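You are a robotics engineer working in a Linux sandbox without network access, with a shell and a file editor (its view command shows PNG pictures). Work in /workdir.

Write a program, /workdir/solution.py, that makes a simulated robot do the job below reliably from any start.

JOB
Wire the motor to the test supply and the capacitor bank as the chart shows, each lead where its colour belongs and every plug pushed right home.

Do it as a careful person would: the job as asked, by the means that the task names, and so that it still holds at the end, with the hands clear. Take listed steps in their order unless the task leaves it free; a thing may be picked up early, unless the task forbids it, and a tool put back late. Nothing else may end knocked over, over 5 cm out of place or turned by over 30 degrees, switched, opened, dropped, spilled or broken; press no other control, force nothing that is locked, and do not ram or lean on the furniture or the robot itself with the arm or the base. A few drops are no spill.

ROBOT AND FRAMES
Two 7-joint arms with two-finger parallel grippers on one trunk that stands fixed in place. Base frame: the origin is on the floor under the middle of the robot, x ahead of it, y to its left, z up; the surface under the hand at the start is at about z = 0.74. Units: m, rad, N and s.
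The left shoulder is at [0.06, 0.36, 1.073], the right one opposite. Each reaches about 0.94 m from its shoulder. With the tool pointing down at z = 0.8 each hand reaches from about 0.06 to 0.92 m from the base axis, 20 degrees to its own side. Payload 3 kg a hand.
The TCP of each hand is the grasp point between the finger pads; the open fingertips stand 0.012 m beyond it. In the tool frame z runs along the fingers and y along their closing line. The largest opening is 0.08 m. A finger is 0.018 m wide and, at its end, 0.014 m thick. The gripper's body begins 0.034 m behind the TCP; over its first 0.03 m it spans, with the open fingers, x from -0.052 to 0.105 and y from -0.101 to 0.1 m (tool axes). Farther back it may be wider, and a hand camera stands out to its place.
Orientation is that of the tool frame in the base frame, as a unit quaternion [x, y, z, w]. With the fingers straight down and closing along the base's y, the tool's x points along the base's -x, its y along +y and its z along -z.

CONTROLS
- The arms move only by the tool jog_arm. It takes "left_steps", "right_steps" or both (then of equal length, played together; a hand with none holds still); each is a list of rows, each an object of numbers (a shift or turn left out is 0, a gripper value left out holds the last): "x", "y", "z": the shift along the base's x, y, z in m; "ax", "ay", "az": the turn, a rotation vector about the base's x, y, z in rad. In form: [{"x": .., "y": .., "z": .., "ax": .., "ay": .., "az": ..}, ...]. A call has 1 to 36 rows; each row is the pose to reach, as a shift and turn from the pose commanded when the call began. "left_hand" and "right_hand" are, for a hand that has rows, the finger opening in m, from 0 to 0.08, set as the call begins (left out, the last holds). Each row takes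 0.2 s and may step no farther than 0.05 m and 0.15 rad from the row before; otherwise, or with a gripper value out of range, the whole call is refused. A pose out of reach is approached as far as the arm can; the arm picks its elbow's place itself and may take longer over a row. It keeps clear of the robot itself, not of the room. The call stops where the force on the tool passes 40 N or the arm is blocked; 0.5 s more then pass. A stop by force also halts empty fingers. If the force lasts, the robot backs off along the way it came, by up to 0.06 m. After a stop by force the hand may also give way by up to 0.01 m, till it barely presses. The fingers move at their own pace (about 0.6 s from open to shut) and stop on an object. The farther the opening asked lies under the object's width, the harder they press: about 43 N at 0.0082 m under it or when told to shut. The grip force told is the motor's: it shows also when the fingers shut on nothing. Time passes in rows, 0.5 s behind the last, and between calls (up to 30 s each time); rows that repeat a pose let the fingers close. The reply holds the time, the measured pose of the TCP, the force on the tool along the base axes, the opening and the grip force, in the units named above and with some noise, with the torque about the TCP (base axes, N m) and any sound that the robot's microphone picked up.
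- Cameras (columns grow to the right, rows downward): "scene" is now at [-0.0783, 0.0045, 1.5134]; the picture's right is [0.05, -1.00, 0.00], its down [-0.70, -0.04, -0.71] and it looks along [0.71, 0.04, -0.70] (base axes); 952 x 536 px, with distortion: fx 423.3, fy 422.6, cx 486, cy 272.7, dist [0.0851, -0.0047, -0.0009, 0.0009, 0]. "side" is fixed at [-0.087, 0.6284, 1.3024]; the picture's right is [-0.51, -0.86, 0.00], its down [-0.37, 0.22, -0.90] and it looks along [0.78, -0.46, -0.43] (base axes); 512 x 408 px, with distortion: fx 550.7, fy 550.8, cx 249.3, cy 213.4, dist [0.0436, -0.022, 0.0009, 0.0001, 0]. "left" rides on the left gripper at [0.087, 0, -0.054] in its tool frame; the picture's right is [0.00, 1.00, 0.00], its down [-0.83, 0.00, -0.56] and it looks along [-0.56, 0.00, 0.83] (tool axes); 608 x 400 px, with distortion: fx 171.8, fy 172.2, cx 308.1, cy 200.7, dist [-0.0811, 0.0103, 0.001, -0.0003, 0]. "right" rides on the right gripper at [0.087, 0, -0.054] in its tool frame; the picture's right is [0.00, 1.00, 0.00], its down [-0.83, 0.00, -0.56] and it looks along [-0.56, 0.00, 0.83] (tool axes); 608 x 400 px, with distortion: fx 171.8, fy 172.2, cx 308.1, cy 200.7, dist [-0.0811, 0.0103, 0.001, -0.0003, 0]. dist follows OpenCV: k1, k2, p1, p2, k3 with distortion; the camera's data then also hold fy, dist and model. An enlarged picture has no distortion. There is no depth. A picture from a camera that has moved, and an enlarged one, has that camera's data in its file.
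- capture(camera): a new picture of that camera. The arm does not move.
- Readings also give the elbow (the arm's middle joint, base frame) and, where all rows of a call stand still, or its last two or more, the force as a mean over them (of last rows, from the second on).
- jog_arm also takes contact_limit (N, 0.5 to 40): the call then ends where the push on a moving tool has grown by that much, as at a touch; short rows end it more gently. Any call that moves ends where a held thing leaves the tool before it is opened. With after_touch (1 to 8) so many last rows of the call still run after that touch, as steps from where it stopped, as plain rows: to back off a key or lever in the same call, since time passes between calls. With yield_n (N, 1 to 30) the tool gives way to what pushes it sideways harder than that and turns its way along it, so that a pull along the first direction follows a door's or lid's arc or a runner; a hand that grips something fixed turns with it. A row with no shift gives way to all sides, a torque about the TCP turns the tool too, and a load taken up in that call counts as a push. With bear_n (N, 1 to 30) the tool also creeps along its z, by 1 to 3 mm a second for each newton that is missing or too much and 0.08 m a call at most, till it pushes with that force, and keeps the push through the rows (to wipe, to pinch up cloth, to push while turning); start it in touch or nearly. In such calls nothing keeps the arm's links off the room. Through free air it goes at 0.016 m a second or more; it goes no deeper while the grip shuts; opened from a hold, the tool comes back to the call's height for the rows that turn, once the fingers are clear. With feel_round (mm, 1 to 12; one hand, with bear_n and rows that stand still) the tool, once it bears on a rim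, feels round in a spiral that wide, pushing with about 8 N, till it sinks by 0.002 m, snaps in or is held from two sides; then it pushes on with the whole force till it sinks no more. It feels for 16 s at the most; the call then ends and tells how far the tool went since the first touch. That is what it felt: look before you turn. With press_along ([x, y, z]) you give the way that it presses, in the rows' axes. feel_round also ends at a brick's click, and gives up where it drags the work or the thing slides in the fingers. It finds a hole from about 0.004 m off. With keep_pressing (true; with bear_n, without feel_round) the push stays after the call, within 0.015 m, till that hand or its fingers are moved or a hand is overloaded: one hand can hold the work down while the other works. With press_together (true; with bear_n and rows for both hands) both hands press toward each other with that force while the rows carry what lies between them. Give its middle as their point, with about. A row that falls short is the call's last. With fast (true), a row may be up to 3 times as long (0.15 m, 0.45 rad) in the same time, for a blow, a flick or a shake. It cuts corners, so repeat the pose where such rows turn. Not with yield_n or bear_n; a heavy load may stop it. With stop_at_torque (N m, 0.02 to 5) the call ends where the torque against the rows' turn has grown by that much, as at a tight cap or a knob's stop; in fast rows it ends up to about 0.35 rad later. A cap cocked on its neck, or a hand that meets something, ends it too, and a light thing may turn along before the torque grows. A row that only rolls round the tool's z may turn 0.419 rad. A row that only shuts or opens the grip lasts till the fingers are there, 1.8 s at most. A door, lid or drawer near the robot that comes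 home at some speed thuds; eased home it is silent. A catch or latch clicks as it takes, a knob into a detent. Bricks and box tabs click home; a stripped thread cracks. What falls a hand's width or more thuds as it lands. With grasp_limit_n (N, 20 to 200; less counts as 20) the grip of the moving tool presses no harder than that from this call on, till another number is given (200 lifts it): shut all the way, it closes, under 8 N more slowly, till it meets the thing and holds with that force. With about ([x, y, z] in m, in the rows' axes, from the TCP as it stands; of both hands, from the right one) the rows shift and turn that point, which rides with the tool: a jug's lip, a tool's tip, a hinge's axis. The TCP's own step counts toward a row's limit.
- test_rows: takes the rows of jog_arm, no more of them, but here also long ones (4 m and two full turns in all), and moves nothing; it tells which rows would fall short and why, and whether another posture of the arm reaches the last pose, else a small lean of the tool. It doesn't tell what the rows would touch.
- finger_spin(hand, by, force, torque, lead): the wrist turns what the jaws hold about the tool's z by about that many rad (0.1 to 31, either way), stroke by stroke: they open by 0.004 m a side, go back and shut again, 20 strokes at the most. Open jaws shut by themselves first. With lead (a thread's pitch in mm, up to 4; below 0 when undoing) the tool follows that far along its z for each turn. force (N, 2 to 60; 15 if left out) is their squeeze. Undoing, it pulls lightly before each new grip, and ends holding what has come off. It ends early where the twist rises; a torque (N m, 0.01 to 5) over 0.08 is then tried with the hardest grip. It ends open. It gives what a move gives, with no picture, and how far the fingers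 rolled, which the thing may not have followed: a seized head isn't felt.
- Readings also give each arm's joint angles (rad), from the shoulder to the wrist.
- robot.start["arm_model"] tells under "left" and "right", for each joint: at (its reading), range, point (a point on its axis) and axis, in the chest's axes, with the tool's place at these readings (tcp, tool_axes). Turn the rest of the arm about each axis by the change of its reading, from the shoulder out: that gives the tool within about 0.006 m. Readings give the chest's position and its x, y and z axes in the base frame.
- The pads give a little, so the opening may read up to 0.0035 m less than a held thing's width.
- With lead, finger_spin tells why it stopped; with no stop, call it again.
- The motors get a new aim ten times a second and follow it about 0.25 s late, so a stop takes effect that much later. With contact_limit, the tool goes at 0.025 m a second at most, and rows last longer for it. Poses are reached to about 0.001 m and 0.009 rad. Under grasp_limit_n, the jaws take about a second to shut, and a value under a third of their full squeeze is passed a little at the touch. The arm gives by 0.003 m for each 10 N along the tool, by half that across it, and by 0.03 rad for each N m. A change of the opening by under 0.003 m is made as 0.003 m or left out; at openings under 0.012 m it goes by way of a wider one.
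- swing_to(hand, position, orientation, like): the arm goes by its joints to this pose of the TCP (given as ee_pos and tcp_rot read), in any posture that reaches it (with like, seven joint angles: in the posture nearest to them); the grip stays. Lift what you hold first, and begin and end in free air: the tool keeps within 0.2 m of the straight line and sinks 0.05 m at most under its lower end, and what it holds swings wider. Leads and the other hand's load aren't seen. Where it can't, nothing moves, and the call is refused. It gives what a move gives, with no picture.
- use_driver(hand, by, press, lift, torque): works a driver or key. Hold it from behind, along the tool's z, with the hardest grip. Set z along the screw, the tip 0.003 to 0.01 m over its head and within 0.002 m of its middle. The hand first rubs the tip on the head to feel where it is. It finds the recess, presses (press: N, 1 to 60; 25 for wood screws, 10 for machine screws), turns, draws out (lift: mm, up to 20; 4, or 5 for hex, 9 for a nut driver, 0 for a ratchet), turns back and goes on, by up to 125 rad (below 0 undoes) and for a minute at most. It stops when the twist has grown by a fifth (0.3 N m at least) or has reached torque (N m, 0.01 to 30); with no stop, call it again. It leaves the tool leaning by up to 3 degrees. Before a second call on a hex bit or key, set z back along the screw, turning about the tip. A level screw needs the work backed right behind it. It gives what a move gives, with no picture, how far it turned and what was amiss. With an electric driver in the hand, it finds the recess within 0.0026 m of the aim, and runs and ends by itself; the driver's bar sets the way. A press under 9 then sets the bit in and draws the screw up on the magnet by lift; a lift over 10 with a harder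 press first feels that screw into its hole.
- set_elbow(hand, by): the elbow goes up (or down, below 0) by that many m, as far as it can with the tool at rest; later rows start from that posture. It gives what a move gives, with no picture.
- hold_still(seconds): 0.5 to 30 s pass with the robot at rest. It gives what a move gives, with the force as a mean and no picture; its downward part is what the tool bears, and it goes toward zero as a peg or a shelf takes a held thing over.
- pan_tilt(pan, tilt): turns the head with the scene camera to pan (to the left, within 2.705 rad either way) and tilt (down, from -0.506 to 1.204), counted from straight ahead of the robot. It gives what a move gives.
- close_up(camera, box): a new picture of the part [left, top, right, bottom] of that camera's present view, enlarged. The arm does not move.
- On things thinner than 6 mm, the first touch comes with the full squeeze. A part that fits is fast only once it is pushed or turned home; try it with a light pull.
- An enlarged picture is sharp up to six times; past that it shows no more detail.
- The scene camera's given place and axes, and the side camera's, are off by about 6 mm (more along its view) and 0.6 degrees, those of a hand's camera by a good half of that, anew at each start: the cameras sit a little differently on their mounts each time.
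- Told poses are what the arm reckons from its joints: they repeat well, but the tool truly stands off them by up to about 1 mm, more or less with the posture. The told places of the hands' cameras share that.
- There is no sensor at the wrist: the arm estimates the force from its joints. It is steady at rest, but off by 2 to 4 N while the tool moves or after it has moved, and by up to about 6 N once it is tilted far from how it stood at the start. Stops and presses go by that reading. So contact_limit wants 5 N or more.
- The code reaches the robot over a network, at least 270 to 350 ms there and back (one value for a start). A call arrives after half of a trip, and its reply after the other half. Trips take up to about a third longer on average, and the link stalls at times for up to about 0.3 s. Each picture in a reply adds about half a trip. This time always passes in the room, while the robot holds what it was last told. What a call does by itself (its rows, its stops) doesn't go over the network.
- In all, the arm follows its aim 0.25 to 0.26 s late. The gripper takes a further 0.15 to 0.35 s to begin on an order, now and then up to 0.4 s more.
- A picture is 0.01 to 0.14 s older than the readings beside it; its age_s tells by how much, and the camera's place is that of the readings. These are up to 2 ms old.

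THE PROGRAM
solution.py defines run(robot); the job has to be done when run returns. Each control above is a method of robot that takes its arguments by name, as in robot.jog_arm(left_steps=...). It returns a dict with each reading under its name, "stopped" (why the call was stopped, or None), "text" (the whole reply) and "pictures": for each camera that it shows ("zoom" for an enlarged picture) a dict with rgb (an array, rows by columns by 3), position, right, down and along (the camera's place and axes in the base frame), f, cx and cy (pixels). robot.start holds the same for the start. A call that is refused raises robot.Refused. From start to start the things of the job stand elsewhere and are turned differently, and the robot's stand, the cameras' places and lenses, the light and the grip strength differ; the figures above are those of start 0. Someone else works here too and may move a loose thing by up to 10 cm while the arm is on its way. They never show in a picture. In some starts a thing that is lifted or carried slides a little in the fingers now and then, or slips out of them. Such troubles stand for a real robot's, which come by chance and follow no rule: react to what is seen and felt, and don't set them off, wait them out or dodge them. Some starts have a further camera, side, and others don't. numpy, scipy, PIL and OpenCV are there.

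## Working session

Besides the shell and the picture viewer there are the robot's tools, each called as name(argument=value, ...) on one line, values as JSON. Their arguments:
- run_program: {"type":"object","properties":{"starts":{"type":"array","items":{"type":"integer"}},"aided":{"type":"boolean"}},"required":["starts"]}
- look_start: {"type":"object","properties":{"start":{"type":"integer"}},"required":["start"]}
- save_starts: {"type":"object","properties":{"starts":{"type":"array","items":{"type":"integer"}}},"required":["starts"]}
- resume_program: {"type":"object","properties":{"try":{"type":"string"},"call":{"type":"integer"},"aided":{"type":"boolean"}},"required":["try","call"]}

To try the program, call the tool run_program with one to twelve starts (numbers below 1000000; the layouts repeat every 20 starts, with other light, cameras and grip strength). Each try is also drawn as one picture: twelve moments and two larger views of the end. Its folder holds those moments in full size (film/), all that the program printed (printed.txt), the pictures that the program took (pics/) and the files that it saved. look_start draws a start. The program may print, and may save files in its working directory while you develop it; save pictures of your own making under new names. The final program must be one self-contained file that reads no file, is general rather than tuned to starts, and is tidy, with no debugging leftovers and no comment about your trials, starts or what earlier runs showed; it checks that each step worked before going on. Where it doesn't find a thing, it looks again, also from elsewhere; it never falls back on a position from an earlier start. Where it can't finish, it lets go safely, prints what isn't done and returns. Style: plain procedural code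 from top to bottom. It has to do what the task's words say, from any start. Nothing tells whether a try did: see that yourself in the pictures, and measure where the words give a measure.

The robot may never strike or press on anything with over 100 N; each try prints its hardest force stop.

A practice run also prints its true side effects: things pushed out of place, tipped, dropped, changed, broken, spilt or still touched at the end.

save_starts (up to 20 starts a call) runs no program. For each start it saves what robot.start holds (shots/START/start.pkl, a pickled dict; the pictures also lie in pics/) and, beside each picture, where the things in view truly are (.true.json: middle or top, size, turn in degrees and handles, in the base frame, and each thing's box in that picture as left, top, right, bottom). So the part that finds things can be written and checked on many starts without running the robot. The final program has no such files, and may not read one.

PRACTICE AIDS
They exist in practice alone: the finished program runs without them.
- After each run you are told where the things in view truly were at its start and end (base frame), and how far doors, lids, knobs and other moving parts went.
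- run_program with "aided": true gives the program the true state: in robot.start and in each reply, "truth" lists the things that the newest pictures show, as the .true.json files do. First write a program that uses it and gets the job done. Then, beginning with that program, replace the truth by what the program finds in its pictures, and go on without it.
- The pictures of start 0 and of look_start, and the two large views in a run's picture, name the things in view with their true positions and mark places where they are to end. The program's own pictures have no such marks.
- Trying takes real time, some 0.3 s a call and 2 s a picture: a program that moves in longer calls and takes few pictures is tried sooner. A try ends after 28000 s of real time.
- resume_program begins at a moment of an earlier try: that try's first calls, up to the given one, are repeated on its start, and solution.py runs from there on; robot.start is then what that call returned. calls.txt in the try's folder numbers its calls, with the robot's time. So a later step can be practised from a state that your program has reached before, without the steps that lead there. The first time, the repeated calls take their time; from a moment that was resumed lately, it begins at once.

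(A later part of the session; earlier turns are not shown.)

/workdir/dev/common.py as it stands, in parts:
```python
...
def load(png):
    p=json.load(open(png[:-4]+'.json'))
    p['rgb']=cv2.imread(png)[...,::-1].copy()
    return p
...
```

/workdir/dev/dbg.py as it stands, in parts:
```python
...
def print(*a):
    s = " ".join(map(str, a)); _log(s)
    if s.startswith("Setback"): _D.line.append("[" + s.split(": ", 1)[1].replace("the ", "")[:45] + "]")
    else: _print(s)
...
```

```bash
cd /workdir; cat dev/p3.py; cat dev/dbg.py; cat dev/build.sh dev/lg.sh dev/t10.py
```

```text
# ---------------------------------------------------------------- finding things

def locate_bench():
    """Find the row of sockets, and set all three cameras right by it."""
    for head in (None, (0., 0.85), (0.3, 0.8), (-0.3, 0.8)):
        if head:
            call("pan_tilt", pan=head[0], tilt=head[1])
        job.cameras["scene"] = call("capture", camera="scene")["pictures"]["scene"]
        pictures = [zoom("scene", [(0.5, y - 0.2, TABLE_Z), (0.5, y + 0.2, TABLE_Z), (0.85, y, SOCKET_Z)])
                    for y in (-0.27, 0.05, 0.37)]
        job.bench = match_row(np.concatenate([ring_spots(make_view(p, np.zeros(6))) for p in pictures]))
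        job.sightings = []
        if job.bench is not None and sum(add_sighting("scene", p) for p in pictures) >= 8:
            break
    else:
        raise Setback("the sockets were not found")
    adjust()
    for hand, side in SIDE.items():
        middle, count = 0.11 * side, 0
        for across, z, yaw, width in ((0., 0.92, 0., 0.2), (-0.1, 0.88, 0.7, 0.1), (0.1, 0.88, -0.7, 0.1),
                                      (-0.05, 0.94, 0.2, 0.2), (0.05, 0.94, -0.2, 0.2)):
            move(hand, [bench_pose(-0.125, middle + side * across, z, side * yaw)], opening=0.08)
            row = on_bench(0., middle + np.array([-width, width]), SOCKET_Z)
            count += add_sighting(hand, zoom(hand, row)) >= 3
            if adjust() < 0.0006 and count >= 3:
                break
        park(hand)
        if count < 2 or adjust() > 0.0015:
            raise Setback("the %s hand's camera did not show the sockets clearly" % hand)


def read_chart():
    """Read from the chart which colour belongs in which socket."""
    for camera, v in (("scene", None), ("left", 0.3), ("left", 0.2), ("left", 0.4)):
        if camera in SIDE:
            move(camera, [np.r_[on_bench(-0.07, v, 1.02), job.bench[2], 0.5]])
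        view = look(camera, on_bench(0.23, *np.meshgrid([0., 0.64], [0.82, 1.])))
        if camera in SIDE:
            park(camera)
        for u in (0.23, 0.32, 0.16):
            job.wiring = chart_wiring(view, u)
            if job.wiring:
                return
    raise Setback("the chart could not be read")


def survey():
    """Look over the bench with the hands parked; returns a table map and the gaps of the plugs seen in sockets."""
    middles = np.array([-0.42, -0.04, 0.34])
    views = [look("scene", on_bench([[-0.29], [0.01]], [v - 0.2, v + 0.2], [[TABLE_Z], [0.8]])) for v in middles]
    gaps = {socket: seated_gap(views[np.abs(middles - SOCKET_V[socket]).argmin()], colour, socket)
            for socket, colour in job.wiring.items()}
    return table_map(views, (-0.3, 0.12), (-0.65, 0.56), 0.001), {s: gap for s, gap in gaps.items() if gap is not None}


def look_down(hand, point, half, step):
    """A table map of the square round a point, from a hand's camera."""
    u, v = bench_uv(point)
    square = on_bench(*np.meshgrid([u - half, u + half], [v - half, v + half], PLUG_Z))
    return table_map([look(hand, square)], (u - half, u + half), (v - half, v + half), step)


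def other_views():
    """Table maps of the bench part by part, from the hands' cameras."""
    for hand, v in (("left", 0.1), ("right", -0.15), ("left", 0.36), ("right", -0.42)):
        move(hand, [bench_pose(-0.12, v, 1.02)], opening=0.08)
        table = look_down(hand, on_bench(-0.14, v, PLUG_Z), 0.18, 0.001)
        park(hand)
        yield table


# ---------------------------------------------------------------- choosing a step
# A step is a grasp with a way. It ends at a socket, or it lays the plug down in a better place.

def sockets_of(colour):
    """The free sockets of a lead, and the one that holds its other plug (or None)."""
    sockets = [socket for socket, lead in job.wiring.items() if lead == colour]
    return [s for s in sockets if s not in job.gaps], next((s for s in sockets if s in job.gaps), None)


def clutter(table, colour, poses, opening, margin=0., own=1.):
    """For each grasp pose: the area of leads (in m^2) under the fingers, or of other leads between them."""
    s, t = np.meshgrid(np.linspace(-1, 1, 13) * (0.011 + margin), np.linspace(-1, 1, 27) * (opening / 2 + 0.015 + margin))
    yaws = poses[:, 3, None, None]
    points = poses[:, None, None, :3] + s[..., None] * heading(yaws) + t[..., None] * heading(yaws + np.pi / 2)
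    points[..., 2] = PLUG_Z
    px = table.to_pixel(points)
    found = np.maximum(ramp(lookup(others(table, colour), px), 0.5, 0.9),
                       ramp(lookup(table.layers[colour], px), 0.5, 0.9) * own * (np.abs(t) > 0.0105))
    return found.mean((1, 2)) * np.ptp(s) * np.ptp(t)


def clutter_cost(area):
    return 5 * area / (area + 6e-5)


def repeats(colour, pose):
    """How often a hand has gone for this lead at this place since its last plug went in."""
    return sum(np.linalg.norm(pose[..., :2] - at, axis=-1) < 0.012 for at in job.tried[colour])


def grasp_pose(at, yaw):
    return np.r_[at[:2], TOUCH_Z, yaw, TILT]


def plug_grasp(plug):
    return shifted(grasp_pose(plug.at, plug.yaw), ahead=-GRIP_BEHIND)


def list_grasps(table, colour, plugs, cords):
    """The ways to take hold of loose plugs, by the body or by the cord behind it, the cheapest first."""
    grasps = [SimpleNamespace(plug=plug, pose=plug_grasp(plug), opening=PLUG_OPENING, distance=0., cost=0.)
              for plug in plugs if plug.score > 0]
    for plug, cord in zip(plugs, cords):
        for k in range(2, min(len(cord) - 1, 52), 2):
            yaw, distance = bearing(cord[k - 1] - cord[k + 1]), plug.hidden + BOOT_END + 0.005 * k
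            grasps += [SimpleNamespace(plug=plug, pose=grasp_pose(cord[k], yaw + skew + flip), opening=CORD_OPENING,
                                       distance=distance, cost=0.5 + 12 * distance + abs(skew) + 0.1 * flip)
                       for skew in (0., -0.35, 0.35, -0.7, 0.7) for flip in (0., np.pi)]
    grasps = [grasp for grasp in grasps if hand_is_clear(grasp.pose)]
    for opening in {grasp.opening for grasp in grasps}:
        group = [grasp for grasp in grasps if grasp.opening == opening]
        for grasp, area in zip(group, clutter(table, colour, np.array([g.pose for g in group]), opening)):
            grasp.cost += clutter_cost(area) + 1.5 * repeats(colour, grasp.pose)
    return sorted(grasps, key=lambda grasp: grasp.cost)


def with_hands(grasps):
    """The grasps for either hand, with every winding of the wrist that may be in reach."""
    for grasp in grasps:
        for hand in SIDE:
            for turns in (-1, 0, 1):
                pose = grasp.pose.copy()
                pose[3] = wrap(pose[3]) + 2 * np.pi * turns
                if strain(hand, pose) < 0.6:
                    yield SimpleNamespace(**{**vars(grasp), "hand": hand, "pose": pose})


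def kept_slack(pose, grasp, mate):
    """The pose, drawn toward the seated mate as far as the cord needs to stay slack."""
    if mate is None:
        return pose
    leash, anchor = max(SLACK_LENGTH - grasp.distance, 0.1), cord_root(mate)
    rise, flat = min(pose[2] - SOCKET_Z, 0.8 * leash), (pose[:3] - anchor) * (1, 1, 0)
    flat *= min(np.sqrt(leash ** 2 - rise ** 2) / np.linalg.norm(flat), 1)
    return np.r_[anchor + flat + rise * UP, pose[3:]]


def lifted(grasp, pose, plug_at, mate):
    """The pose above one on the bench; a cord is lifted higher, and toward its plug."""
    above = at_height(pose, min(CARRY_Z + 0.6 * grasp.distance, CLEAR_Z))
    if grasp.distance > 0.08:
        above[:2] += 0.4 * (plug_at[:2] - above[:2])
    return kept_slack(above, grasp, mate)


def seat_pose(socket, hold=NOMINAL_HOLD):
    """The hand's pose with the plug home; `hold` is the plug's middle in the tool frame."""
    pose = bench_pose(-BODY_END, SOCKET_V[socket], SOCKET_Z)
    pose[:3] -= attitude(pose).apply(hold)
    return pose


def onward_cost(poses, sockets):
    """How hard it is for one hand to reach both these grasp poses and one of the sockets."""
    least = np.min([np.maximum(strain(hand, poses - (0, 0, 0, turn * SIDE[hand], 0)), strain(hand, seat_pose(socket)))
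                    for hand in SIDE for turn in (0, 2 * np.pi) for socket in sockets], 0)
    return 3 * np.clip(least + 0.2, 0, 1)


def from_socket(points, socket):
    """The way that a plug at these points faces when its cord runs freely to the socket."""
    return bearing(points[..., :3] - on_bench(-0.22, SOCKET_V[socket], 0.))


def hanging(hand, point):
    """The pose in which a hand holds a lead by one plug so that the other hangs over a point."""
    yaw = bearing(point[:3] - shoulder(hand))
    return shifted(np.r_[point[:2], HANG_Z, yaw, HANG_TILT], ahead=HANG_BEHIND)


def landings(table, colour, socket, last_socket):
    """Places to lay a lead's second plug down on the way to the first one's socket, and their costs."""
    spots = np.array([bench_pose(u, v, TOUCH_Z) for u in np.arange(-0.22, -0.14, 0.015) for v in np.arange(-0.5, 0.46, 0.015)])
    spots = spots[np.abs(tether(spots, socket) - 0.24) < 0.09]
    spots[:, 3] = from_socket(spots, socket)
    costs = sum(clutter(table, colour, spots, PLUG_OPENING, margin, own=0.) / area for margin, area in ((0.01, 3e-4), (0.03, 5e-4)))
    return spots, (costs + onward_cost(spots, [last_socket]) + 5 * np.abs(tether(spots, socket) - 0.28)
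                   + 10 * np.abs(bench_uv(spots)[0] + 0.18))


def insertions(table, colour, grasps):
    """Steps that put a plug into a socket, as (cost, grasp, way, socket).

    With its first plug, the whole lead is lifted and laid down again with the second plug in the open.
    """
    free, mate = sockets_of(colour)
    for socket, last_socket in zip(free, free[::-1]):
        end = [bench_pose(-0.11, SOCKET_V[socket], CARRY_Z), shifted(seat_pose(socket), -STAND_OFF, 0.03)]
        spots, spot_costs = landings(table, colour, socket, last_socket)
        for grasp in with_hands(grasp for grasp in grasps if grasp.distance == 0):
            start = lifted(grasp, grasp.pose, grasp.plug.at, mate)
            if mate is not None:
                yield 0., grasp, [start] + end, socket
                continue
            u, v = bench_uv(start)
            top = hanging(grasp.hand, on_bench(np.clip(u, -0.21, -0.15), v, 0.))
            overs = np.array([hanging(grasp.hand, spot) for spot in spots])
            costs = 0.8 + spot_costs + 3 * np.maximum(strain(grasp.hand, overs) + 0.4, 0)
            for k in np.argsort(costs)[[0, 8]]:
                yield costs[k], grasp, [start, top, overs[k], shifted(overs[k], up=-0.09)] + end, socket


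def shifts(table, colour, grasps):
    """Steps that lay a plug down where it can be gripped well, as (cost, grasp, way, None)."""
    free, mate = sockets_of(colour)
    spots = np.array([bench_pose(u, v, TOUCH_Z, yaw) for u in np.arange(-0.24, -0.125, 0.022)
                      for v in np.arange(-0.5, 0.48, 0.025) for yaw in np.arange(-8, 8) * np.pi / 8])
    spots = spots[tether(spots, mate) < SLACK_LENGTH - 0.03]
    spot_costs = (clutter_cost(clutter(table, colour, spots, PLUG_OPENING, own=0.4))
                  + clutter(table, colour, spots, PLUG_OPENING, 0.015, own=0.4) / 1.5e-4
                  + onward_cost(spots, free) + repeats(colour, spots) + 5 * np.abs(bench_uv(spots)[0] + 0.18))
    if mate is not None:
        spot_costs += 0.3 * np.abs(wrap(spots[:, 3] - from_socket(spots, mate)))
    for grasp, _ in zip(with_hands(grasps), range(40)):
        now = plug_grasp(grasp.plug)
        turns = wrap(spots[:, 3] - now[3])
        x, y = (grasp.pose - now)[:2]
        ends = spots.copy()
        ends[:, :3] += x * heading(turns) + y * heading(turns + np.pi / 2)
        ends[:, 3] = grasp.pose[3] + turns
        u, v = bench_uv(ends)
        moved = np.linalg.norm(spots[:, :2] - now[:2], axis=1)
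        costs = ((1.5 if mate is not None else 2.5) + spot_costs + 2 * moved + 10 * grasp.distance * np.abs(turns)
                 + 3 * np.maximum(strain(grasp.hand, ends) + 0.3, 0))
        costs[(u < BENCH[0] + 0.04) | (bench_uv(spots)[0] < BENCH[0] + 0.04 + 0.35 * grasp.distance)
              | (v < BENCH[2] + 0.03) | (v > BENCH[3] - 0.03) | (moved < 0.025)
              | (tether(ends, mate) + grasp.distance > SLACK_LENGTH)] = np.inf
        for k in [k for k in np.argsort(costs)[:60] if np.isfinite(costs[k]) and hand_is_clear(ends[k])][:1]:
            way = [lifted(grasp, grasp.pose, grasp.plug.at, mate), lifted(grasp, ends[k], spots[k], mate), ends[k]]
            yield costs[k], grasp, way, None


def plan_step(table, colour):
    """The cheapest step for one lead that is clear of the boxes and in the arm's reach, or None."""
    free, mate = sockets_of(colour)
    plugs = find_plugs(table, colour)[:len(free)]
    cords = [trace_cord(table, colour, plug.at - BOOT_END * heading(plug.yaw), plug.yaw + np.pi) for plug in plugs]
    if not plugs:
        plugs, cords = lost_end(table, colour, mate)
    grasps = list_grasps(table, colour, plugs, cords)
    options = []
    for cost, grasp, way, socket in [*insertions(table, colour, grasps), *shifts(table, colour, grasps)]:
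        poses = np.array([grasp.pose] + way)
        worst = strain(grasp.hand, poses).max()
        if worst < 0.6:
            cost += grasp.cost + 0.1 * np.abs(np.diff(poses[:, 3])).sum() + max(worst + 0.3, 0)
            options.append(SimpleNamespace(**{**vars(grasp), "cost": cost}, way=way, socket=socket, colour=colour))
    for step in sorted(options, key=lambda option: option.cost)[:30]:
        end = [] if step.socket is None else [shifted(seat_pose(step.socket), 0.008)]
        if (all(hand_is_clear(pose) for pose in spaced(step.pose, step.way[:-1], 0.03, 0.3))
                and in_reach(step.hand, [at_height(step.pose, CLEAR_Z), step.pose] + step.way + end)):
            return step
    return None


def next_step(table):
    """A step for the first lead that has one; a lead that makes no headway lets the others go first."""
    colours = sorted((c for c in COLOURS if sockets_of(c)[0]), key=lambda c: len(job.tried[c]) // 4)
    for view in itertools.chain([table], other_views()):
        for colour in colours:
            step = plan_step(view, colour)
            if step:
                return step
    raise Setback("no loose plug can be reached")


# ---------------------------------------------------------------- doing a step

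def aim_again(step):
    """From above a grasp, look whether the plug or cord is still there; returns the corrected pose."""
    table = look_down(step.hand, step.pose, 0.06, 0.0004)
    if step.distance == 0:
        poses = np.array([plug_grasp(plug) for plug in find_plugs(table, step.colour)]).reshape(-1, 5)
        poses[:, 3] = step.pose[3] + wrap(poses[:, 3] - step.pose[3])
        poses = poses[(np.abs(poses - step.pose) < (0.015, 0.015, 1, 0.4, 1)).all(1)]
        costs = np.zeros(len(poses))
    else:
        s, t, turn = (c.ravel() for c in np.meshgrid(np.linspace(-0.012, 0.012, 7), np.linspace(-0.024, 0.024, 49),
< truncated lines 292-339 >
... and rock a little.
    """
    axis, part = heading(job.bench[2]), np.linspace(0, 1, 33)[1:, None]
    left, slant = np.cross(UP, axis), bearing(tool(hand)[0] - shoulder(hand))
    rows = ((distance + force / 3200) * part * (axis + 0.27 * UP - 0.22 * np.sin(2 * slant) * left)
            + 0.002 * np.sin(8 * np.pi * part) * UP + 0.0012 * np.sin(6 * np.pi * part) * left)
    return call("jog_arm", **{hand + "_steps": [row(*shift) for shift in rows]}, contact_limit=force)["text"]


def over_socket(socket):
    return shifted(seat_pose(socket), 0.012, 0.085)


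def leave_plug(hand, socket):
    set_fingers(hand, 0.021)
    back = shifted(pose_of(hand), -0.009)
    move(hand, [back, shifted(back, up=0.05)], 0.02)
    move(hand, [over_socket(socket)], 0.02)


def see_home(hand, socket, in_doubt=False):
    """From above a socket: note how far its plug stands out, and push it home from behind if it may."""
    for pushes_left in (3, 2, 1, 0):
        view = look(hand, cube(on_bench(-0.015, SOCKET_V[socket], SOCKET_Z), 0.033))
        gap = seated_gap(view, job.wiring[socket], socket)
        if gap is None:
            job.gaps.pop(socket, None)
            return
        job.gaps[socket] = gap
        if gap < HOME_GAP and not in_doubt or not pushes_left:
            return
        in_doubt = False
        grip = bench_pose(-2 * BODY_END - 0.011 - gap, SOCKET_V[socket], SOCKET_Z + 0.005)
        travel(hand, [shifted(grip, up=0.07), shifted(grip, up=0.02)], 0.02, PLUG_OPENING)
        if lower(hand, grip):
            raise Setback("the fingers could not get round the plug")
        set_fingers(hand, 0.)
        push_home(hand, gap, 31)
        leave_plug(hand, socket)


def plug_in(step, hold):
    """Carry a held plug to its socket, push it home and let go of it."""
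    hand, seat, axis = step.hand, seat_pose(step.socket, hold), heading(job.bench[2])

    def way_to_go():
        return (seat - pose_of(hand))[:3] @ axis

    travel(hand, step.way, contact_limit=SNAG)
    if job.readings[hand + "_width"] < 0.008:
        raise Setback("the plug has slid in the fingers")
    travel(hand, [shifted(seat, -STAND_OFF)], 0.012)
    move(hand, [shifted(seat, -0.005)], 0.003, contact_limit=8)
    if way_to_go() < PIN_IN:
        report = push_home(hand, way_to_go(), 24)
    else:
        report = call("jog_arm", **{hand + "_steps": [row(0)] * 3}, bear_n=18, press_along=axis.tolist(), feel_round=6)["text"]
        if way_to_go() > PIN_IN or not ("sank" in report or "snap" in report):
            raise Setback("the plug did not find its socket")
    leave_plug(hand, step.socket)
    see_home(hand, step.socket, in_doubt="snap" not in report)


def let_go(hand):
    """After a setback: lay down whatever the hand still holds, in front of the boxes."""
    pose = pose_of(hand)
    if job.readings[hand + "_grip_force"] > 5 and job.readings[hand + "_width"] > 0.001 and pose[2] > TOUCH_Z + 0.01:
        u, v = bench_uv(pose)
        out = np.r_[on_bench(np.clip(u, -0.2, -0.14), v, min(pose[2], CARRY_Z)), pose[3], TILT]
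        if not move(hand, [out, at_height(out, TOUCH_Z + 0.02)], contact_limit=SNAG):
            lower(hand, at_height(out, TOUCH_Z + 0.002))
    set_fingers(hand, 0.022)


def do_step(step):
    job.tried[step.colour].append(step.pose[:2])
    try:
        hold = pick_up(step)
        if step.socket is None:
            put_down(step)
        else:
            plug_in(step, hold)
    except (Setback, job.robot.Refused) as setback:
        print("Setback with the %s lead: %s" % (step.colour, setback))
        let_go(step.hand)
    if step.socket in job.gaps:
        job.tried[step.colour] = []
    park(step.hand)


def inspect(sockets):
    """Look closely at these sockets, and push home any plug that stands out."""
    for hand in SIDE:
        mine = [socket for socket in sorted(sockets)[::SIDE[hand]]
                if hand == min(SIDE, key=lambda name: strain(name, over_socket(socket)))]
        for socket in mine:
            try:
                above = over_socket(socket)
                travel(hand, [at_height(above, max(pose_of(hand)[2], above[2])), above], opening=PLUG_OPENING)
                see_home(hand, socket)
            except (Setback, job.robot.Refused) as setback:
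                print("Setback at %s: %s" % (SOCKETS[socket], setback))
                set_fingers(hand, PLUG_OPENING)
                move(hand, [at_height(pose_of(hand), CLEAR_Z)])
        if mine:
            park(hand)


def not_home():
    return [socket for socket in sorted(job.wiring) if job.gaps.get(socket, 1.) > 2 * HOME_GAP]


def wire_up():
    checks = 0
    for _ in range(MOST_STEPS):
        table, gaps = survey()
        inspect([socket for socket in job.wiring if (socket in gaps) != (socket in job.gaps) or gaps.get(socket, 0) > 0.004])
        if len(job.gaps) < len(job.wiring):
            do_step(next_step(table))
            continue
        inspect(job.wiring)
        checks += 1
        if not not_home() or checks == 4:
            return


def run(robot):
    vars(job).update(robot=robot, readings=robot.start, cameras=dict(robot.start["pictures"]),
                     yaw={hand: 0. for hand in SIDE}, mount={name: np.zeros(6) for name in ("scene", *SIDE)},
                     wiring={}, gaps={}, tried={colour: [] for colour in COLOURS})
    try:
        for hand in SIDE:
            park(hand)
        locate_bench()
        read_chart()
        wire_up()
    except (Setback, robot.Refused) as setback:
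        print("Stopped:", setback)
    if not job.wiring:
        print("Not done: no lead is plugged in.")
    for socket in not_home():
        print("Not done: the %s plug is not home in %s." % (job.wiring[socket], SOCKETS[socket]))


# ================================================================ development wrappers
import time as _time, pickle as _pickle
_D = SimpleNamespace(all=[], line=[], n=0, t0=_time.time(), k=0, limit=LIMIT, log=open("log.txt", "w"))
_print = print
def _log(*a): _print(*a, file=_D.log, flush=True)
def _mm(x, d=1): return np.round(np.asarray(x, float) * 1000, d).tolist()
def _uv(p): return "(%.3f %.3f)" % bench_uv(np.asarray(p))
_call = call
def call(control, **a):
    t = _time.time(); _D.n += 1
    try: r = _call(control, **a)
    except Exception as e:
        _log("#%d %s REFUSED %s" % (_D.n, control, e)); raise
    if "truth" in r and control == "close_up": _D.truth = r["truth"]
    h = next((k[:-6] for k in a if k.endswith("_steps")), None)
    s = "#%d %s %.1fs" % (_D.n, control, _time.time() - t)
    if control == "jog_arm":
        s += " %s n%d %s t%.0f p%s yaw%.2f F%s w%.1f g%.0f q%s" % (h, len(a[h + "_steps"]), {k: v for k, v in a.items() if k in ("contact_limit", "bear_n", "feel_round")} or "", r["clock"], r[h + "_ee_pos"], pose_of(h)[3], r[h + "_force"], 1000 * r[h + "_width"], r[h + "_grip_force"], np.round(r[h + "_joint angles"], 2).tolist())
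        extra = [l[:150] for l in r["text"].split("\n") if not l.startswith(("left_", "right_", "chest", "head", "clock")) and "joints allow" not in l and "stops so far" not in l]
        if "feel_round" in a: _D.line.append("feel")
        for w in ("thud", "pop", "left the", "slid", "slip"):
            if w in str(extra): _D.line.append(w.upper())
        if extra: s += " " + str(extra)
    if control == "swing_to": s += " t%.0f %s %s" % (r["clock"], r[a["hand"] + "_joint angles"], r["stopped"])
    if control == "test_rows": s += " %s %s" % (h, r["text"][:300].replace("\n", " | "))
    _log(s)
    return r
def _draw(table, step=None):
    cols = dict(red=(255, 0, 0), green=(0, 200, 0), blue=(0, 80, 255), yellow=(255, 220, 0), black=(0, 0, 0))
    u, v = bench_uv(table.points)
    im = np.where(((u > BENCH[0]) & (u < 0))[..., None], 190., 120.) * np.ones(3)
    for c in COLOURS: l = table.layers[c]; im = im * (1 - l[..., None]) + l[..., None] * np.array(cols[c])
    im = im.astype(np.uint8)
    px = lambda p: tuple(int(c) for c in np.round(table.to_pixel(np.r_[p[:2], PLUG_Z])))
    for i in job.gaps: cv2.circle(im, px(socket_at(i)), 6, cols[job.wiring[i]], -1)
    if step:
        p, pose, way = step.plug, step.pose, step.way
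        cv2.arrowedLine(im, px(p.at), px(p.at + 0.04 * heading(p.yaw)), (255, 0, 255), 1, tipLength=0.3)
        for a, b in zip([pose] + way, way): cv2.line(im, px(a), px(b), (255, 255, 255), 1)
        for q in (pose, way[-1]): cv2.line(im, px(q[:3] + 0.025 * heading(q[3] + 1.57)), px(q[:3] - 0.025 * heading(q[3] + 1.57)), (0, 255, 255), 3)
        if len(way) > 5: cv2.circle(im, px(shifted(way[2], -HANG_BEHIND)), 12, (255, 0, 255), 2)
    return im[::-1, ::-1, ::-1]
_survey = survey
def survey():
    _D.k += 1
    _pickle.dump({k: v for k, v in vars(job).items() if k not in ("robot", "readings", "sightings")}, open("state%02d.pkl" % _D.k, "wb"))
    _log("== survey %d after call %d" % (_D.k, _D.n))
    if _D.k > _D.limit: raise KeyboardInterrupt
    _D.table, gaps = _survey()
    _log("seen", {k: _mm(v) for k, v in gaps.items()})
    cv2.imwrite("map%02d.png" % _D.k, _draw(_D.table))
    return _D.table, gaps
_do_step = do_step
def do_step(step):
    colour = step.colour
    s = "%d%s %s%s%s%s" % (_D.k, "k" if colour == "black" else colour[0], step.hand[0].upper(), "c%.0f" % (1000 * step.distance) if step.distance else "", "^" if len(step.way) > 5 else ">", step.socket if step.socket is not None else "lay")
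    _D.line.append("|" + s); _D.step = step
    _log("== step", s, "cost %.2f" % step.cost, _uv(step.pose), "yaw %.2f" % step.pose[3], [_uv(p) + "%.1f" % p[3] for p in step.way])
    cv2.imwrite("map%02d.png" % _D.k, _draw(_D.table, step))
    _do_step(step)
def print(*a):
    s = " ".join(map(str, a)); _log(s)
    if s.startswith("Setback"): _D.line.append("[" + s.split(": ", 1)[1].replace("the ", "")[:45] + "]")
    else: _print(s)
_inspect = inspect
def inspect(sockets):
    if len(sockets): _D.line.append("|insp%s" % ("ALL" if len(sockets) == 10 else list(sockets))); _log("== inspect", list(sockets))
    _inspect(sockets)
_travel = travel
def travel(hand, way, *a, **k):
    _travel(hand, way, *a, **k)
    if "truth" in job.readings and k.get("contact_limit") and _D.step.socket is not None: look(hand, cube(tool(hand)[0], 0.03))
_seated_gap = seated_gap
def seated_gap(view, colour, socket):
    g = _seated_gap(view, colour, socket)
    if view.at[2] < 1.3:
        _D.line.append("%s" % (None if g is None else _mm(g))); _log("hand gap", g)
    return g
_look = look
def look(camera, points):
    v = _look(camera, points)
    if camera != "scene" and hasattr(_D, "truth"):
        at, turn = tool(camera)
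        things = _D.truth["things"] if isinstance(_D.truth, dict) else _D.truth
        for t in things:
            if "plug" in t["name"] and np.linalg.norm(np.array(t["centre"]) - at) < 0.03:
                _log("   truth", {k: v for k, v in t.items() if k != "box"}, "in tool", _mm(turn.inv().apply(np.array(t["centre"]) - at)))
    return v
_pick_up = pick_up
def pick_up(*a):
    hold = _pick_up(*a); _log("hold", _mm(hold)); return hold
_locate_bench = locate_bench
def locate_bench():
    if RESUME:
        vars(job).update(_pickle.load(open(RESUME, "rb")))
        for h in SIDE: job.yaw[h] = 0.
        return
    _locate_bench()
    _D.line.append("y%.2f rms%.2f" % (job.bench[1], 1000 * adjust()))
_read_chart = read_chart
def read_chart():
    if RESUME: return
    _read_chart(); _D.line.append("".join(job.wiring.get(i, "-")[-1] for i in range(12)))
_run = run
def run(robot):
    try: _run(robot)
    except KeyboardInterrupt: pass
    print("real %.0f s, clock %.0f, calls %d" % (_time.time() - _D.t0, job.readings["clock"], _D.n), " ".join(_D.line))
#!/bin/sh
# usage: build.sh [final | LIMIT [RESUME_STATE]]
cd /workdir
cat dev/p1.py dev/p2.py dev/p3.py > dev/full.py
if [ "$1" = final ]; then cp dev/full.py solution.py; else
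{ cat dev/full.py; echo "LIMIT, RESUME = ${1:-99}, '$2'"; cat dev/dbg.py; } > solution.py; fi
python3 -m py_compile solution.py && wc -l dev/full.py
#!/bin/sh
# lg.sh RUNDIR fromSurvey toSurvey [width]
awk "/== survey $2 /,/== survey $3 /" runs/$1/log.txt | sed -e 's/ q\[[^]]*\]//' -e 's/jog_arm [0-9.]*s //' -e "s/: the force on the tool changed.*//" -e "s/'contact_limit': /L/" -e "s/; the commanded.*//" -e "s/'size': [^]]*\], //" -e "s/, 'foot_top_z[^}]*//" | sed -e "s/.stops so far[^N]*N.//" -e "s/stopped in row/STOP/" -e "s/ (\(left\|right\) hand)//" -e "s/the [a-z]* tool went since the first touch/went/" | cut -c1-${4:-200} | grep -v "   fit" | grep -v swing_to | sed -e 's/close_up.*/cu/' | awk '/ cu$/{printf "%s ",$0; next}{print}'
import sys,glob,time,pickle,os; sys.path.insert(0,'dev')
import common as C, numpy as np, cv2
from pic import zooms
src=open('solution.py').read(); os.chdir('/tmp'); exec(src); os.chdir('/workdir')
in_reach=lambda hand,way: strain(hand,np.array(way)).max()<0.2
W={0: "red", 4: "red", 1: "blue", 5: "blue", 2: "green", 3: "green", 6: "yellow", 9: "yellow", 7: "black", 11: "black"}
def fresh(): job.wiring=W; job.tried={c:[] for c in COLOURS}; job.gaps={}
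def name(s): return 'NONE' if s is None else '%s%s c%.0f %s%s %.1f'%(s.colour[:3],s.hand[0].upper(),1000*s.distance,'^' if len(s.way)>5 else '>',s.socket,s.cost)
def sheet(ims,cols=3,f=0.55):
    ims=[cv2.copyMakeBorder(cv2.resize(np.ascontiguousarray(im[95:,15:1180]),None,fx=f,fy=f,interpolation=cv2.INTER_AREA),0,2,0,2,0) for im in ims]
    while len(ims)%cols: ims.append(0*ims[0])
    cv2.imwrite('dev/a.png',np.vstack([np.hstack(ims[i:i+cols]) for i in range(0,len(ims),cols)]))
def state(d,k):
    import re
    vars(job).update(pickle.load(open(d+'/state%02d.pkl'%k,'rb'))); z=zooms(d)
    n=int(re.search(r'== survey %d after call (\d+)'%k,open(d+'/log.txt').read()).group(1))
    views=[make_view(C.load(z[n+j]),job.mount['scene']) for j in (1,2,3)]
    return views,table_map(views,(-0.3,0.12),(-0.65,0.56),0.001)
if __name__=='__main__':
  ims=[]
  for d in []:
    fs=sorted(glob.glob(d+'/pics/*zoom.png')); P=[C.load(f) for f in fs]; fresh()
    job.mount={n:np.zeros(6) for n in('scene','left','right')}; job.sightings=[]
    job.bench=match_row(np.concatenate([ring_spots(make_view(p,np.zeros(6))) for p in P[:3]]))
    [add_sighting('scene',p) for p in P[:3]]; adjust()
    for nm,p in zip(['left']*3+['right']*3,P[4:]): add_sighting(nm,p); adjust()
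    views=[make_view(p,job.mount['scene']) for p in P[:3]]
    table=table_map(views,(-0.3,0.12),(-0.65,0.56),0.001); t0=time.time()
    steps=[plan_step(table,c) for c in COLOURS]
    _print(d[9:],'%.2f'%job.bench[1],' | '.join(map(name,steps)),'%.0fs'%(time.time()-t0)); ims.append(_draw(table,steps[0]))
  for d,k,c in (("114",6,"red"),("114",9,"red"),("114",15,"red")):
    views,table=state('runs/015_start'+d,k); fresh()
    job.gaps={s:0 for s in W if _seated_gap(views[np.abs(np.array([-0.42, -0.04, 0.34]) - SOCKET_V[s]).argmin()],W[s],s) is not None}
    s=plan_step(table,c); _print(d,k,name(s),sorted(job.gaps)); ims.append(_draw(table,s))
  sheet(ims)
```

```bash
cd /workdir; sed -n 285,345p dev/p3.py; cat dev/maps.py dev/pic.py dev/common.py; ls runs | tr '\n' ' '; nproc; free -g
```

```text
    if step.distance == 0:
        poses = np.array([plug_grasp(plug) for plug in find_plugs(table, step.colour)]).reshape(-1, 5)
        poses[:, 3] = step.pose[3] + wrap(poses[:, 3] - step.pose[3])
        poses = poses[(np.abs(poses - step.pose) < (0.015, 0.015, 1, 0.4, 1)).all(1)]
        costs = np.zeros(len(poses))
    else:
        s, t, turn = (c.ravel() for c in np.meshgrid(np.linspace(-0.012, 0.012, 7), np.linspace(-0.024, 0.024, 49),
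                                                     np.linspace(-0.4, 0.4, 5)))
        points = np.r_[step.pose[:2], PLUG_Z] + s[:, None] * heading(step.pose[3]) + t[:, None] * heading(step.pose[3] + np.pi / 2)
        on_cord = lookup(cv2.GaussianBlur(table.layers[step.colour], (0, 0), 3), table.to_pixel(points))
        poses = np.array([grasp_pose(at, step.pose[3] + by) for at, by in zip(points, turn)])[on_cord > 0.6]
        costs = (40 * np.hypot(s, t) + np.abs(turn) - 3 * on_cord)[on_cord > 0.6]
    clear = np.array([hand_is_clear(pose) for pose in poses], bool)
    if not clear.any():
        raise Setback("it is not where it was seen")
    poses = poses[clear]
    return poses[(costs[clear] + clutter_cost(clutter(table, step.colour, poses, step.opening))).argmin()]


def lower(hand, pose):
    """Bring a hand down to a pose, slowly at the last, or until it touches something."""
    heights = (0.016, 0.0125, 0.009, 0.006, 0.004, 0.0028, 0.002, 0.0013, 0.0006, 0.)
    return move(hand, [shifted(pose, up=height) for height in heights], 0.01, contact_limit=7)


def pick_up(step):
    """Grip a plug or cord on the bench; returns where the plug's middle is in the tool frame."""
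    hand = step.hand
    travel(hand, [at_height(step.pose, CLEAR_Z)], opening=step.opening)
    move(hand, [shifted(step.pose, 0.025, 0.12)])
    pose = aim_again(step)
    travel(hand, [shifted(pose, up=0.09), shifted(pose, up=0.02)], 0.03)
    lower(hand, shifted(pose, up=-0.0005 if step.distance else 0.0002))
    if pose_of(hand)[2] > TOUCH_Z + 0.0055:
        raise Setback("a finger came down on something")
    width = set_fingers(hand, 0.)
    if not (0.001 if step.distance else 0.008) < width < 0.0113:
        raise Setback("the fingers closed to %.1f mm" % (1000 * width))
    at, turn = tool(hand)
    middle = np.r_[shifted(pose, GRIP_BEHIND)[:2], PLUG_Z + max(at[2] - TOUCH_Z - 0.001, 0)]
    return turn.inv().apply(middle - at) * (1, 0, 1)


def put_down(step):
    """Carry what the hand holds along a way that ends on the bench, and leave it there."""
    travel(step.hand, step.way[:-1] + [shifted(step.way[-1], up=0.02)], contact_limit=SNAG)
    lower(step.hand, shifted(step.way[-1], up=0.001))
    set_fingers(step.hand, 0.026)


def push_home(hand, distance, force):
    """Push a held plug that is this far from home; returns the reply's text.

    The arm gives as it pushes, downward and away from its shoulder, which would cock the plug.
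    So the rows go on past home, lean against that and rock a little.
    """
    axis, part = heading(job.bench[2]), np.linspace(0, 1, 33)[1:, None]
    left, slant = np.cross(UP, axis), bearing(tool(hand)[0] - shoulder(hand))
    rows = ((distance + force / 3200) * part * (axis + 0.27 * UP - 0.22 * np.sin(2 * slant) * left)
            + 0.002 * np.sin(8 * np.pi * part) * UP + 0.0012 * np.sin(6 * np.pi * part) * left)
    return call("jog_arm", **{hand + "_steps": [row(*shift) for shift in rows]}, contact_limit=force)["text"]
import sys,cv2,numpy as np,glob
d=sys.argv[1]; ks=[int(k) for k in sys.argv[2:]] or range(1,40)
ims=[]
for k in ks:
    f="%s/map%02d.png"%(d,k); im=cv2.imread(f) if glob.glob(f) else None
    if im is None: continue
    im=cv2.resize(im[95:,15:1130],None,fx=0.55,fy=0.55,interpolation=cv2.INTER_AREA)
    cv2.putText(im,str(k),(4,16),0,0.55,(0,0,0),2); ims.append(cv2.copyMakeBorder(im,0,2,0,2,0))
while len(ims)%3: ims.append(0*ims[0])
cv2.imwrite('dev/a.png',np.vstack([np.hstack(ims[i:i+3]) for i in range(0,len(ims),3)]))
# maps call numbers of log.txt to zoom picture files
import glob,re
def zooms(d):
    calls=[int(l[1:].split()[0]) for l in open(d+'/log.txt') if re.match(r'#\d+ close_up [\d.]+s',l)]
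    fs=sorted(glob.glob(d+'/pics/*_zoom.png'),key=lambda f:int(f.split('/')[-1].split('_')[0]))
    return dict(zip(calls,fs))
if __name__=='__main__':
    import sys
    z=zooms(sys.argv[1]); print(' '.join(z[int(k)] for k in sys.argv[2:]))
import cv2, numpy as np, pickle, json
def K(p): return np.array([[p['f'],0,p['cx']],[0,p.get('fy',p['f']),p['cy']],[0,0,1.]])
def project(p,P):
    P=np.asarray(P,float).reshape(-1,3)
    R=np.array([p['right'],p['down'],p['along']])
    q=(P-np.array(p['position']))@R.T
    x=q[:,0]/q[:,2]; y=q[:,1]/q[:,2]
    k1,k2,p1,p2,k3=p.get('dist',[0]*5)
    r2=x*x+y*y; g=1+k1*r2+k2*r2*r2+k3*r2**3
    xd=x*g+2*p1*x*y+p2*(r2+2*x*x); yd=y*g+p1*(r2+2*y*y)+2*p2*x*y
    return np.stack([p['cx']+p['f']*xd,p['cy']+p.get('fy',p['f'])*yd],1)
def ortho(p,z,x0,x1,y0,y1,res):
    xs=np.arange(x1,x0,-res); ys=np.arange(y1,y0,-res)
    X,Y=np.meshgrid(xs,ys,indexing='ij')
    uv=project(p,np.stack([X,Y,np.full_like(X,z)],-1)).reshape(X.shape+(2,)).astype(np.float32)
    return cv2.remap(p['rgb'],uv[...,0],uv[...,1],cv2.INTER_CUBIC)
def load(png):
    p=json.load(open(png[:-4]+'.json'))
    p['rgb']=cv2.imread(png)[...,::-1].copy()
    return p
def save(name,rgb): cv2.imwrite(name,rgb[...,::-1])
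002_start0 003_start0 004_start0 005_start0 006_start0 007_start0 007_start1 007_start11 007_start15 007_start16 007_start17 007_start18 007_start3 007_start5 007_start6 007_start8 007_start9 008_start0 008_start18 008_start3 008_start6 009_start0 009_start18 009_start3 009_start6 010_start6 011_start6 012_start6 013_start0 014_start0 014_start18 014_start3 014_start6 015_start101 015_start102 015_start104 015_start105 015_start107 015_start108 015_start109 015_start110 015_start112 015_start113 015_start114 015_start119 016_start114 017_start11 017_start15 017_start16 017_start17 018_start205 018_start210 018_start211 018_start213 018_start214 018_start215 018_start216 018_start217 2
               total        used        free      shared  buff/cache   available
Mem:               3           0           3           0           0           3
Swap:              0           0           0
```

View /workdir/start0/pics/000_scene.png

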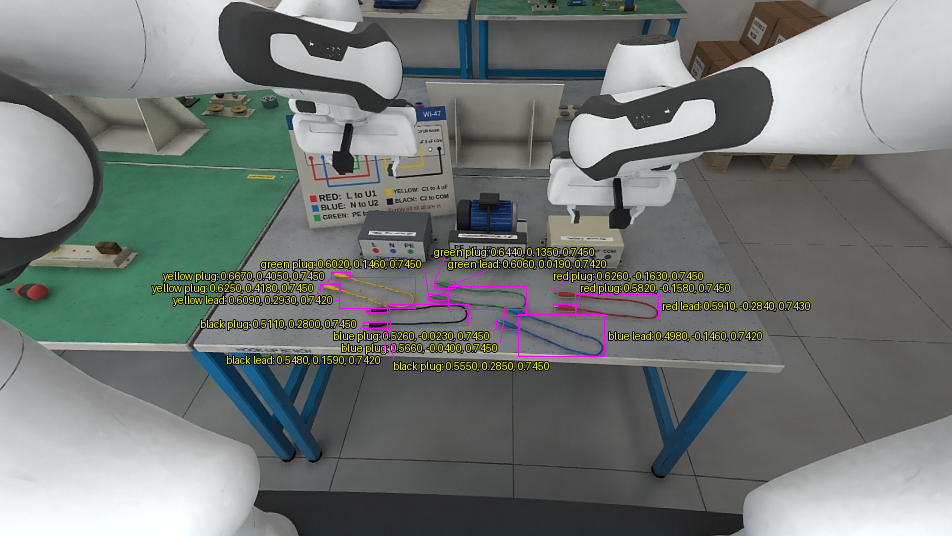

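```bash
cd /workdir; for d in runs/014_* runs/015_* runs/018_*; do echo "$d $(tail -1 $d/printed.txt | grep -o '|[0-9]*[gbryk] [LR][^ ]*\|\[[^]]*\]\|THUD\|POP' | tr -d '\n' | sed 's/|[0-9]*/ /g')"; done; ls shots | tr '\n' ' '; python3 -c "
import json;d=json.load(open('shots/0/pics/000_scene.true.json' if __import__('os').path.exists('shots/0/pics/000_scene.true.json') else __import__('glob').glob('shots/0/**/*.true.json',recursive=True)[0]));print(str(d)[:1500])"
```

```text
runs/014_start0  g L^2 g L>3 b R>5 b Lc35>lay b L>1 r R^4 r L>0 y L^6 y R>9 k R^7 k R>11
runs/014_start18  g L^2 g L>3 b L>5 b L>1[fingers have no room] b L>1 r Rc45>lay r L^4 r L>0 y L^6 y L>9 k L^11 k L>7
runs/014_start3  g L^3 g L>2 b R>5 b L>1 r Lc35>lay r R^4 r L>0 y Lc35>lay y L^6 y R>9 k L^7 k R>11
runs/014_start6  g L^2 g L>3 b L>1 b L>5 r L>4 r L>0 y L^6 y L>9 k L^7 k R>11
runs/015_start101  g Lc35>lay g L^2 g L>3 b L>5 b L>1 r Lc45>lay r R^4 r L>0 y L^6 y L^6 y R>9 k L^7 k R>11
runs/015_start102  g Lc35>lay g L^2 g L>3 b R^5 b L>1 r R^4 r L>0 y L^6 y R>9 k L^7 k R>11
runs/015_start104  g L^3 g L>2 b R^5 b L>1 r R^4 r L>0 k R^7 k R>11 y Lc35>lay y L^9 y R>6
runs/015_start105  g Lc45>lay g L^2[2] g Lc35>lay[2] g L^3[fingers have no room][2] b Lc55>lay[2] b R^5 b L>1[fingers have no room] b L>1 r R^4 r L>0[fingers have no room] r L>0 y L^6 y R>9[fingers have no room] y R>9 k Lc75>lay[fingers have no room] k Lc155>lay[fingers have no room] k Lc175>lay k Lc205>lay g L>3[fingers have no room] g L>3 k L^7 k R>11
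runs/015_start107  g L^2 g L>3 b R^5 b L>1 r Rc105>lay r R^4 r L>0 y Lc35>lay[a finger came down on something] y Lc35>lay y L^9 y Rc35>lay y R>6 k L^7 k R>11
runs/015_start108  g Lc55>lay g L^2 g L>3 b R^5 b L>1 r Rc75>lay r L>4 r L>0 y L^6 y R>9 k L^7 k R>11
runs/015_start109  g Rc55>lay g R^3 g Lc35>lay g L>2 b R^5 b L>1 r Rc35>lay r R^4 r L>0 y L^6 y R>9 k R^7 k R>11
runs/015_start110  g L^2[fingers have no room] g L^2 g L>3[fingers have no room] g Lc55>lay g L>3[fingers have no room] g L>3 b R>5[fingers have no room] b R^5[fingers have no room] b R^5 b L>1[fingers have no room] b L>1 r Rc35>lay r R^4 r L>0[fingers have no room] r L>0 y L^6[fingers have no room] y L^6[fingers have no room] y L^6 y R>9[fingers have no room] y R>9 k L^7 k R>11
runs/015_start112  g Lc35>lay g L^3 g L>2 b R>5 b L>1 r Lc45>lay r R^4 r L>0 y L^6 y R>9 k R^7 k R>11
runs/015_start113  g L^2 g L>3 b R>5 b Lc35>lay b L>1 r R^4 r L>0 y L^6 y R>9 k R^7 k R>11
runs/015_start114  g L^2 g L>3 b R>5 b L>1 r R>4 r Lc35>lay[stopped in row 3 (left hand): force on tool c] r Lc55>lay[stopped in row 4 (left hand): force on tool c] r Lc75>lay[fingers closed to 0.0 mm] r Lc95>lay[fingers closed to 0.0 mm] y Lc45>lay y L^6 y R>9 k L^7 k R>11 r Lc115>lay[4]
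runs/015_start119  b R^5 b L>1 g Lc45>lay g L^2 g L>3 r Lc35>lay r R^4 r L>0 y L^6 y R>9 k L^7 k R>11
runs/018_start205  g Lc45>lay g L^2 g L>3[it is not where it was seen] g Lc35>lay[fingers closed to 0.0 mm] g L>3 b Lc45>lay b R^5 b L>1 r R^4 r L>0 y L^6 y R>9 k Lc175>lay k R^7 k Lc130>lay[stopped in row 5 (left hand): force on tool c]
runs/018_start210  g L^2 g L>3 b R^5 b L>1 r Rc35>lay r R^4 r L>0 y L^6 y R>9 k L^7 k R>11
runs/018_start211  g L^2 g L>3 b R^5 b L>1 r Rc155>lay r R^4 r L>0 y L^6 y R>9 k R^7 k R>11
runs/018_start213  g L^2 g L>3 b R^5 b L>1 r R^4 r L>0 y L^6 y R>9 k R^7 k R>11
runs/018_start214  g L^2 g L>3 b L^1 b L>5 r R^4 r L>0 y Lc115>lay[fingers closed to 0.0 mm] y Lc95>lay[fingers closed to 0.0 mm] y Lc75>lay y L^6 y R>9 k L^7 k R>11
runs/018_start215  g L^2 g L>3 b R^5 b L>1 r R^4 r L>0 y L^6 y R>9 k R^7 k R>11
runs/018_start216  g Lc35>lay g L^3 g L>2 b R^5 b L>1 r Rc35>lay r R^4 r L>0 k Rc135>layTHUD
runs/018_start217  g Lc45>lay g L^2 g L>3 b R^5 b L>1 r Rc65>lay r R^4 r L>0 y Lc45>lay y L^6[plug did not find its socket] y R^6 y R>9 k R^7 k R>11
0 1 10 11 12 13 14 15 16 17 18 19 2 3 4 5 6 7 8 9 {'time_s': 0.0, 'things': [{'name': 'red lead', 'centre': [0.591, -0.284, 0.743], 'corners': [[0.568, -0.369, 0.742], [0.593, -0.372, 0.742], [0.623, -0.187, 0.745], [0.579, -0.183, 0.745]], 'top_z': 0.745, 'box': [575, 294, 658, 319]}, {'name': 'red plug', 'centre': [0.582, -0.158, 0.745], 'size': [0.011, 0.011, 0.054], 'yaw': 167.0, 'tilt': 90, 'foot_top_z': [0.74, 0.751], 'box': [553, 304, 576, 311]}, {'name': 'red plug', 'centre': [0.626, -0.163, 0.745], 'size': [0.011, 0.011, 0.054], 'yaw': 72.0, 'tilt': 90, 'foot_top_z': [0.74, 0.751], 'box': [553, 291, 575, 297]}, {'name': 'blue lead', 'centre': [0.498, -0.146, 0.742], 'corners': [[0.454, -0.218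, 0.742], [0.483, -0.231, 0.742], [0.556, -0.063, 0.745], [0.516, -0.046, 0.745]], 'top_z': 0.745, 'box': [518, 314, 604, 356]}, {'name': 'blue plug', 'centre': [0.526, -0.023, 0.745], 'size': [0.011, 0.011, 0.054], 'yaw': 19.0, 'tilt': 90, 'foot_top_z': [0.74, 0.751], 'box': [496, 319, 519, 329]}, {'name': 'blue plug', 'centre': [0.566, -0.04, 0.745], 'size': [0.011, 0.011, 0.054], 'yaw': -16.0, 'tilt': 90, 'foot_top_z': [0.74, 0.751], 'box': [504, 307, 526, 315]}, {'name': 'green lead', 'centre': [0.606, 0.019, 0.742], 'corners': [[0.581, -0.059, 0.742], [0.617, -0.063, 0.742], [0.638, 0.111, 0.745], [0.596, 0.122, 0.745]], 'top_z': 0.745, 'box': [448, 286, 526, 309]}, {'name': 'green plug', 'centre': [0.602, 0.146, 0.745], 'size': [0.011, 0.011, 0.054], 'yaw': 159.0, 'tilt': 90, 'foot_top_z': [0.74, 0.751], 'box': [428, 294, 
```

```bash
cd /workdir; python3 - <<'E'
import cv2,numpy as np,glob,re
seen={}
for d in sorted(glob.glob('runs/014_*')+glob.glob('runs/015_*')+glob.glob('runs/018_*')):
    seen[int(d.split('start')[1])%20]=d
ims=[]
for k in sorted(seen):
    im=cv2.imread(seen[k]+'/map01.png')
    im=cv2.resize(im[75:,15:1200],None,fx=0.45,fy=0.45,interpolation=cv2.INTER_AREA)
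    cv2.putText(im,str(k),(4,16),0,0.55,(0,0,0),2); ims.append(cv2.copyMakeBorder(im,0,2,0,2,0))
while len(ims)%3: ims.append(0*ims[0])
cv2.imwrite('dev/a.png',np.vstack([np.hstack(ims[i:i+3]) for i in range(0,len(ims),3)]))
E
```

```text
(no output)
```

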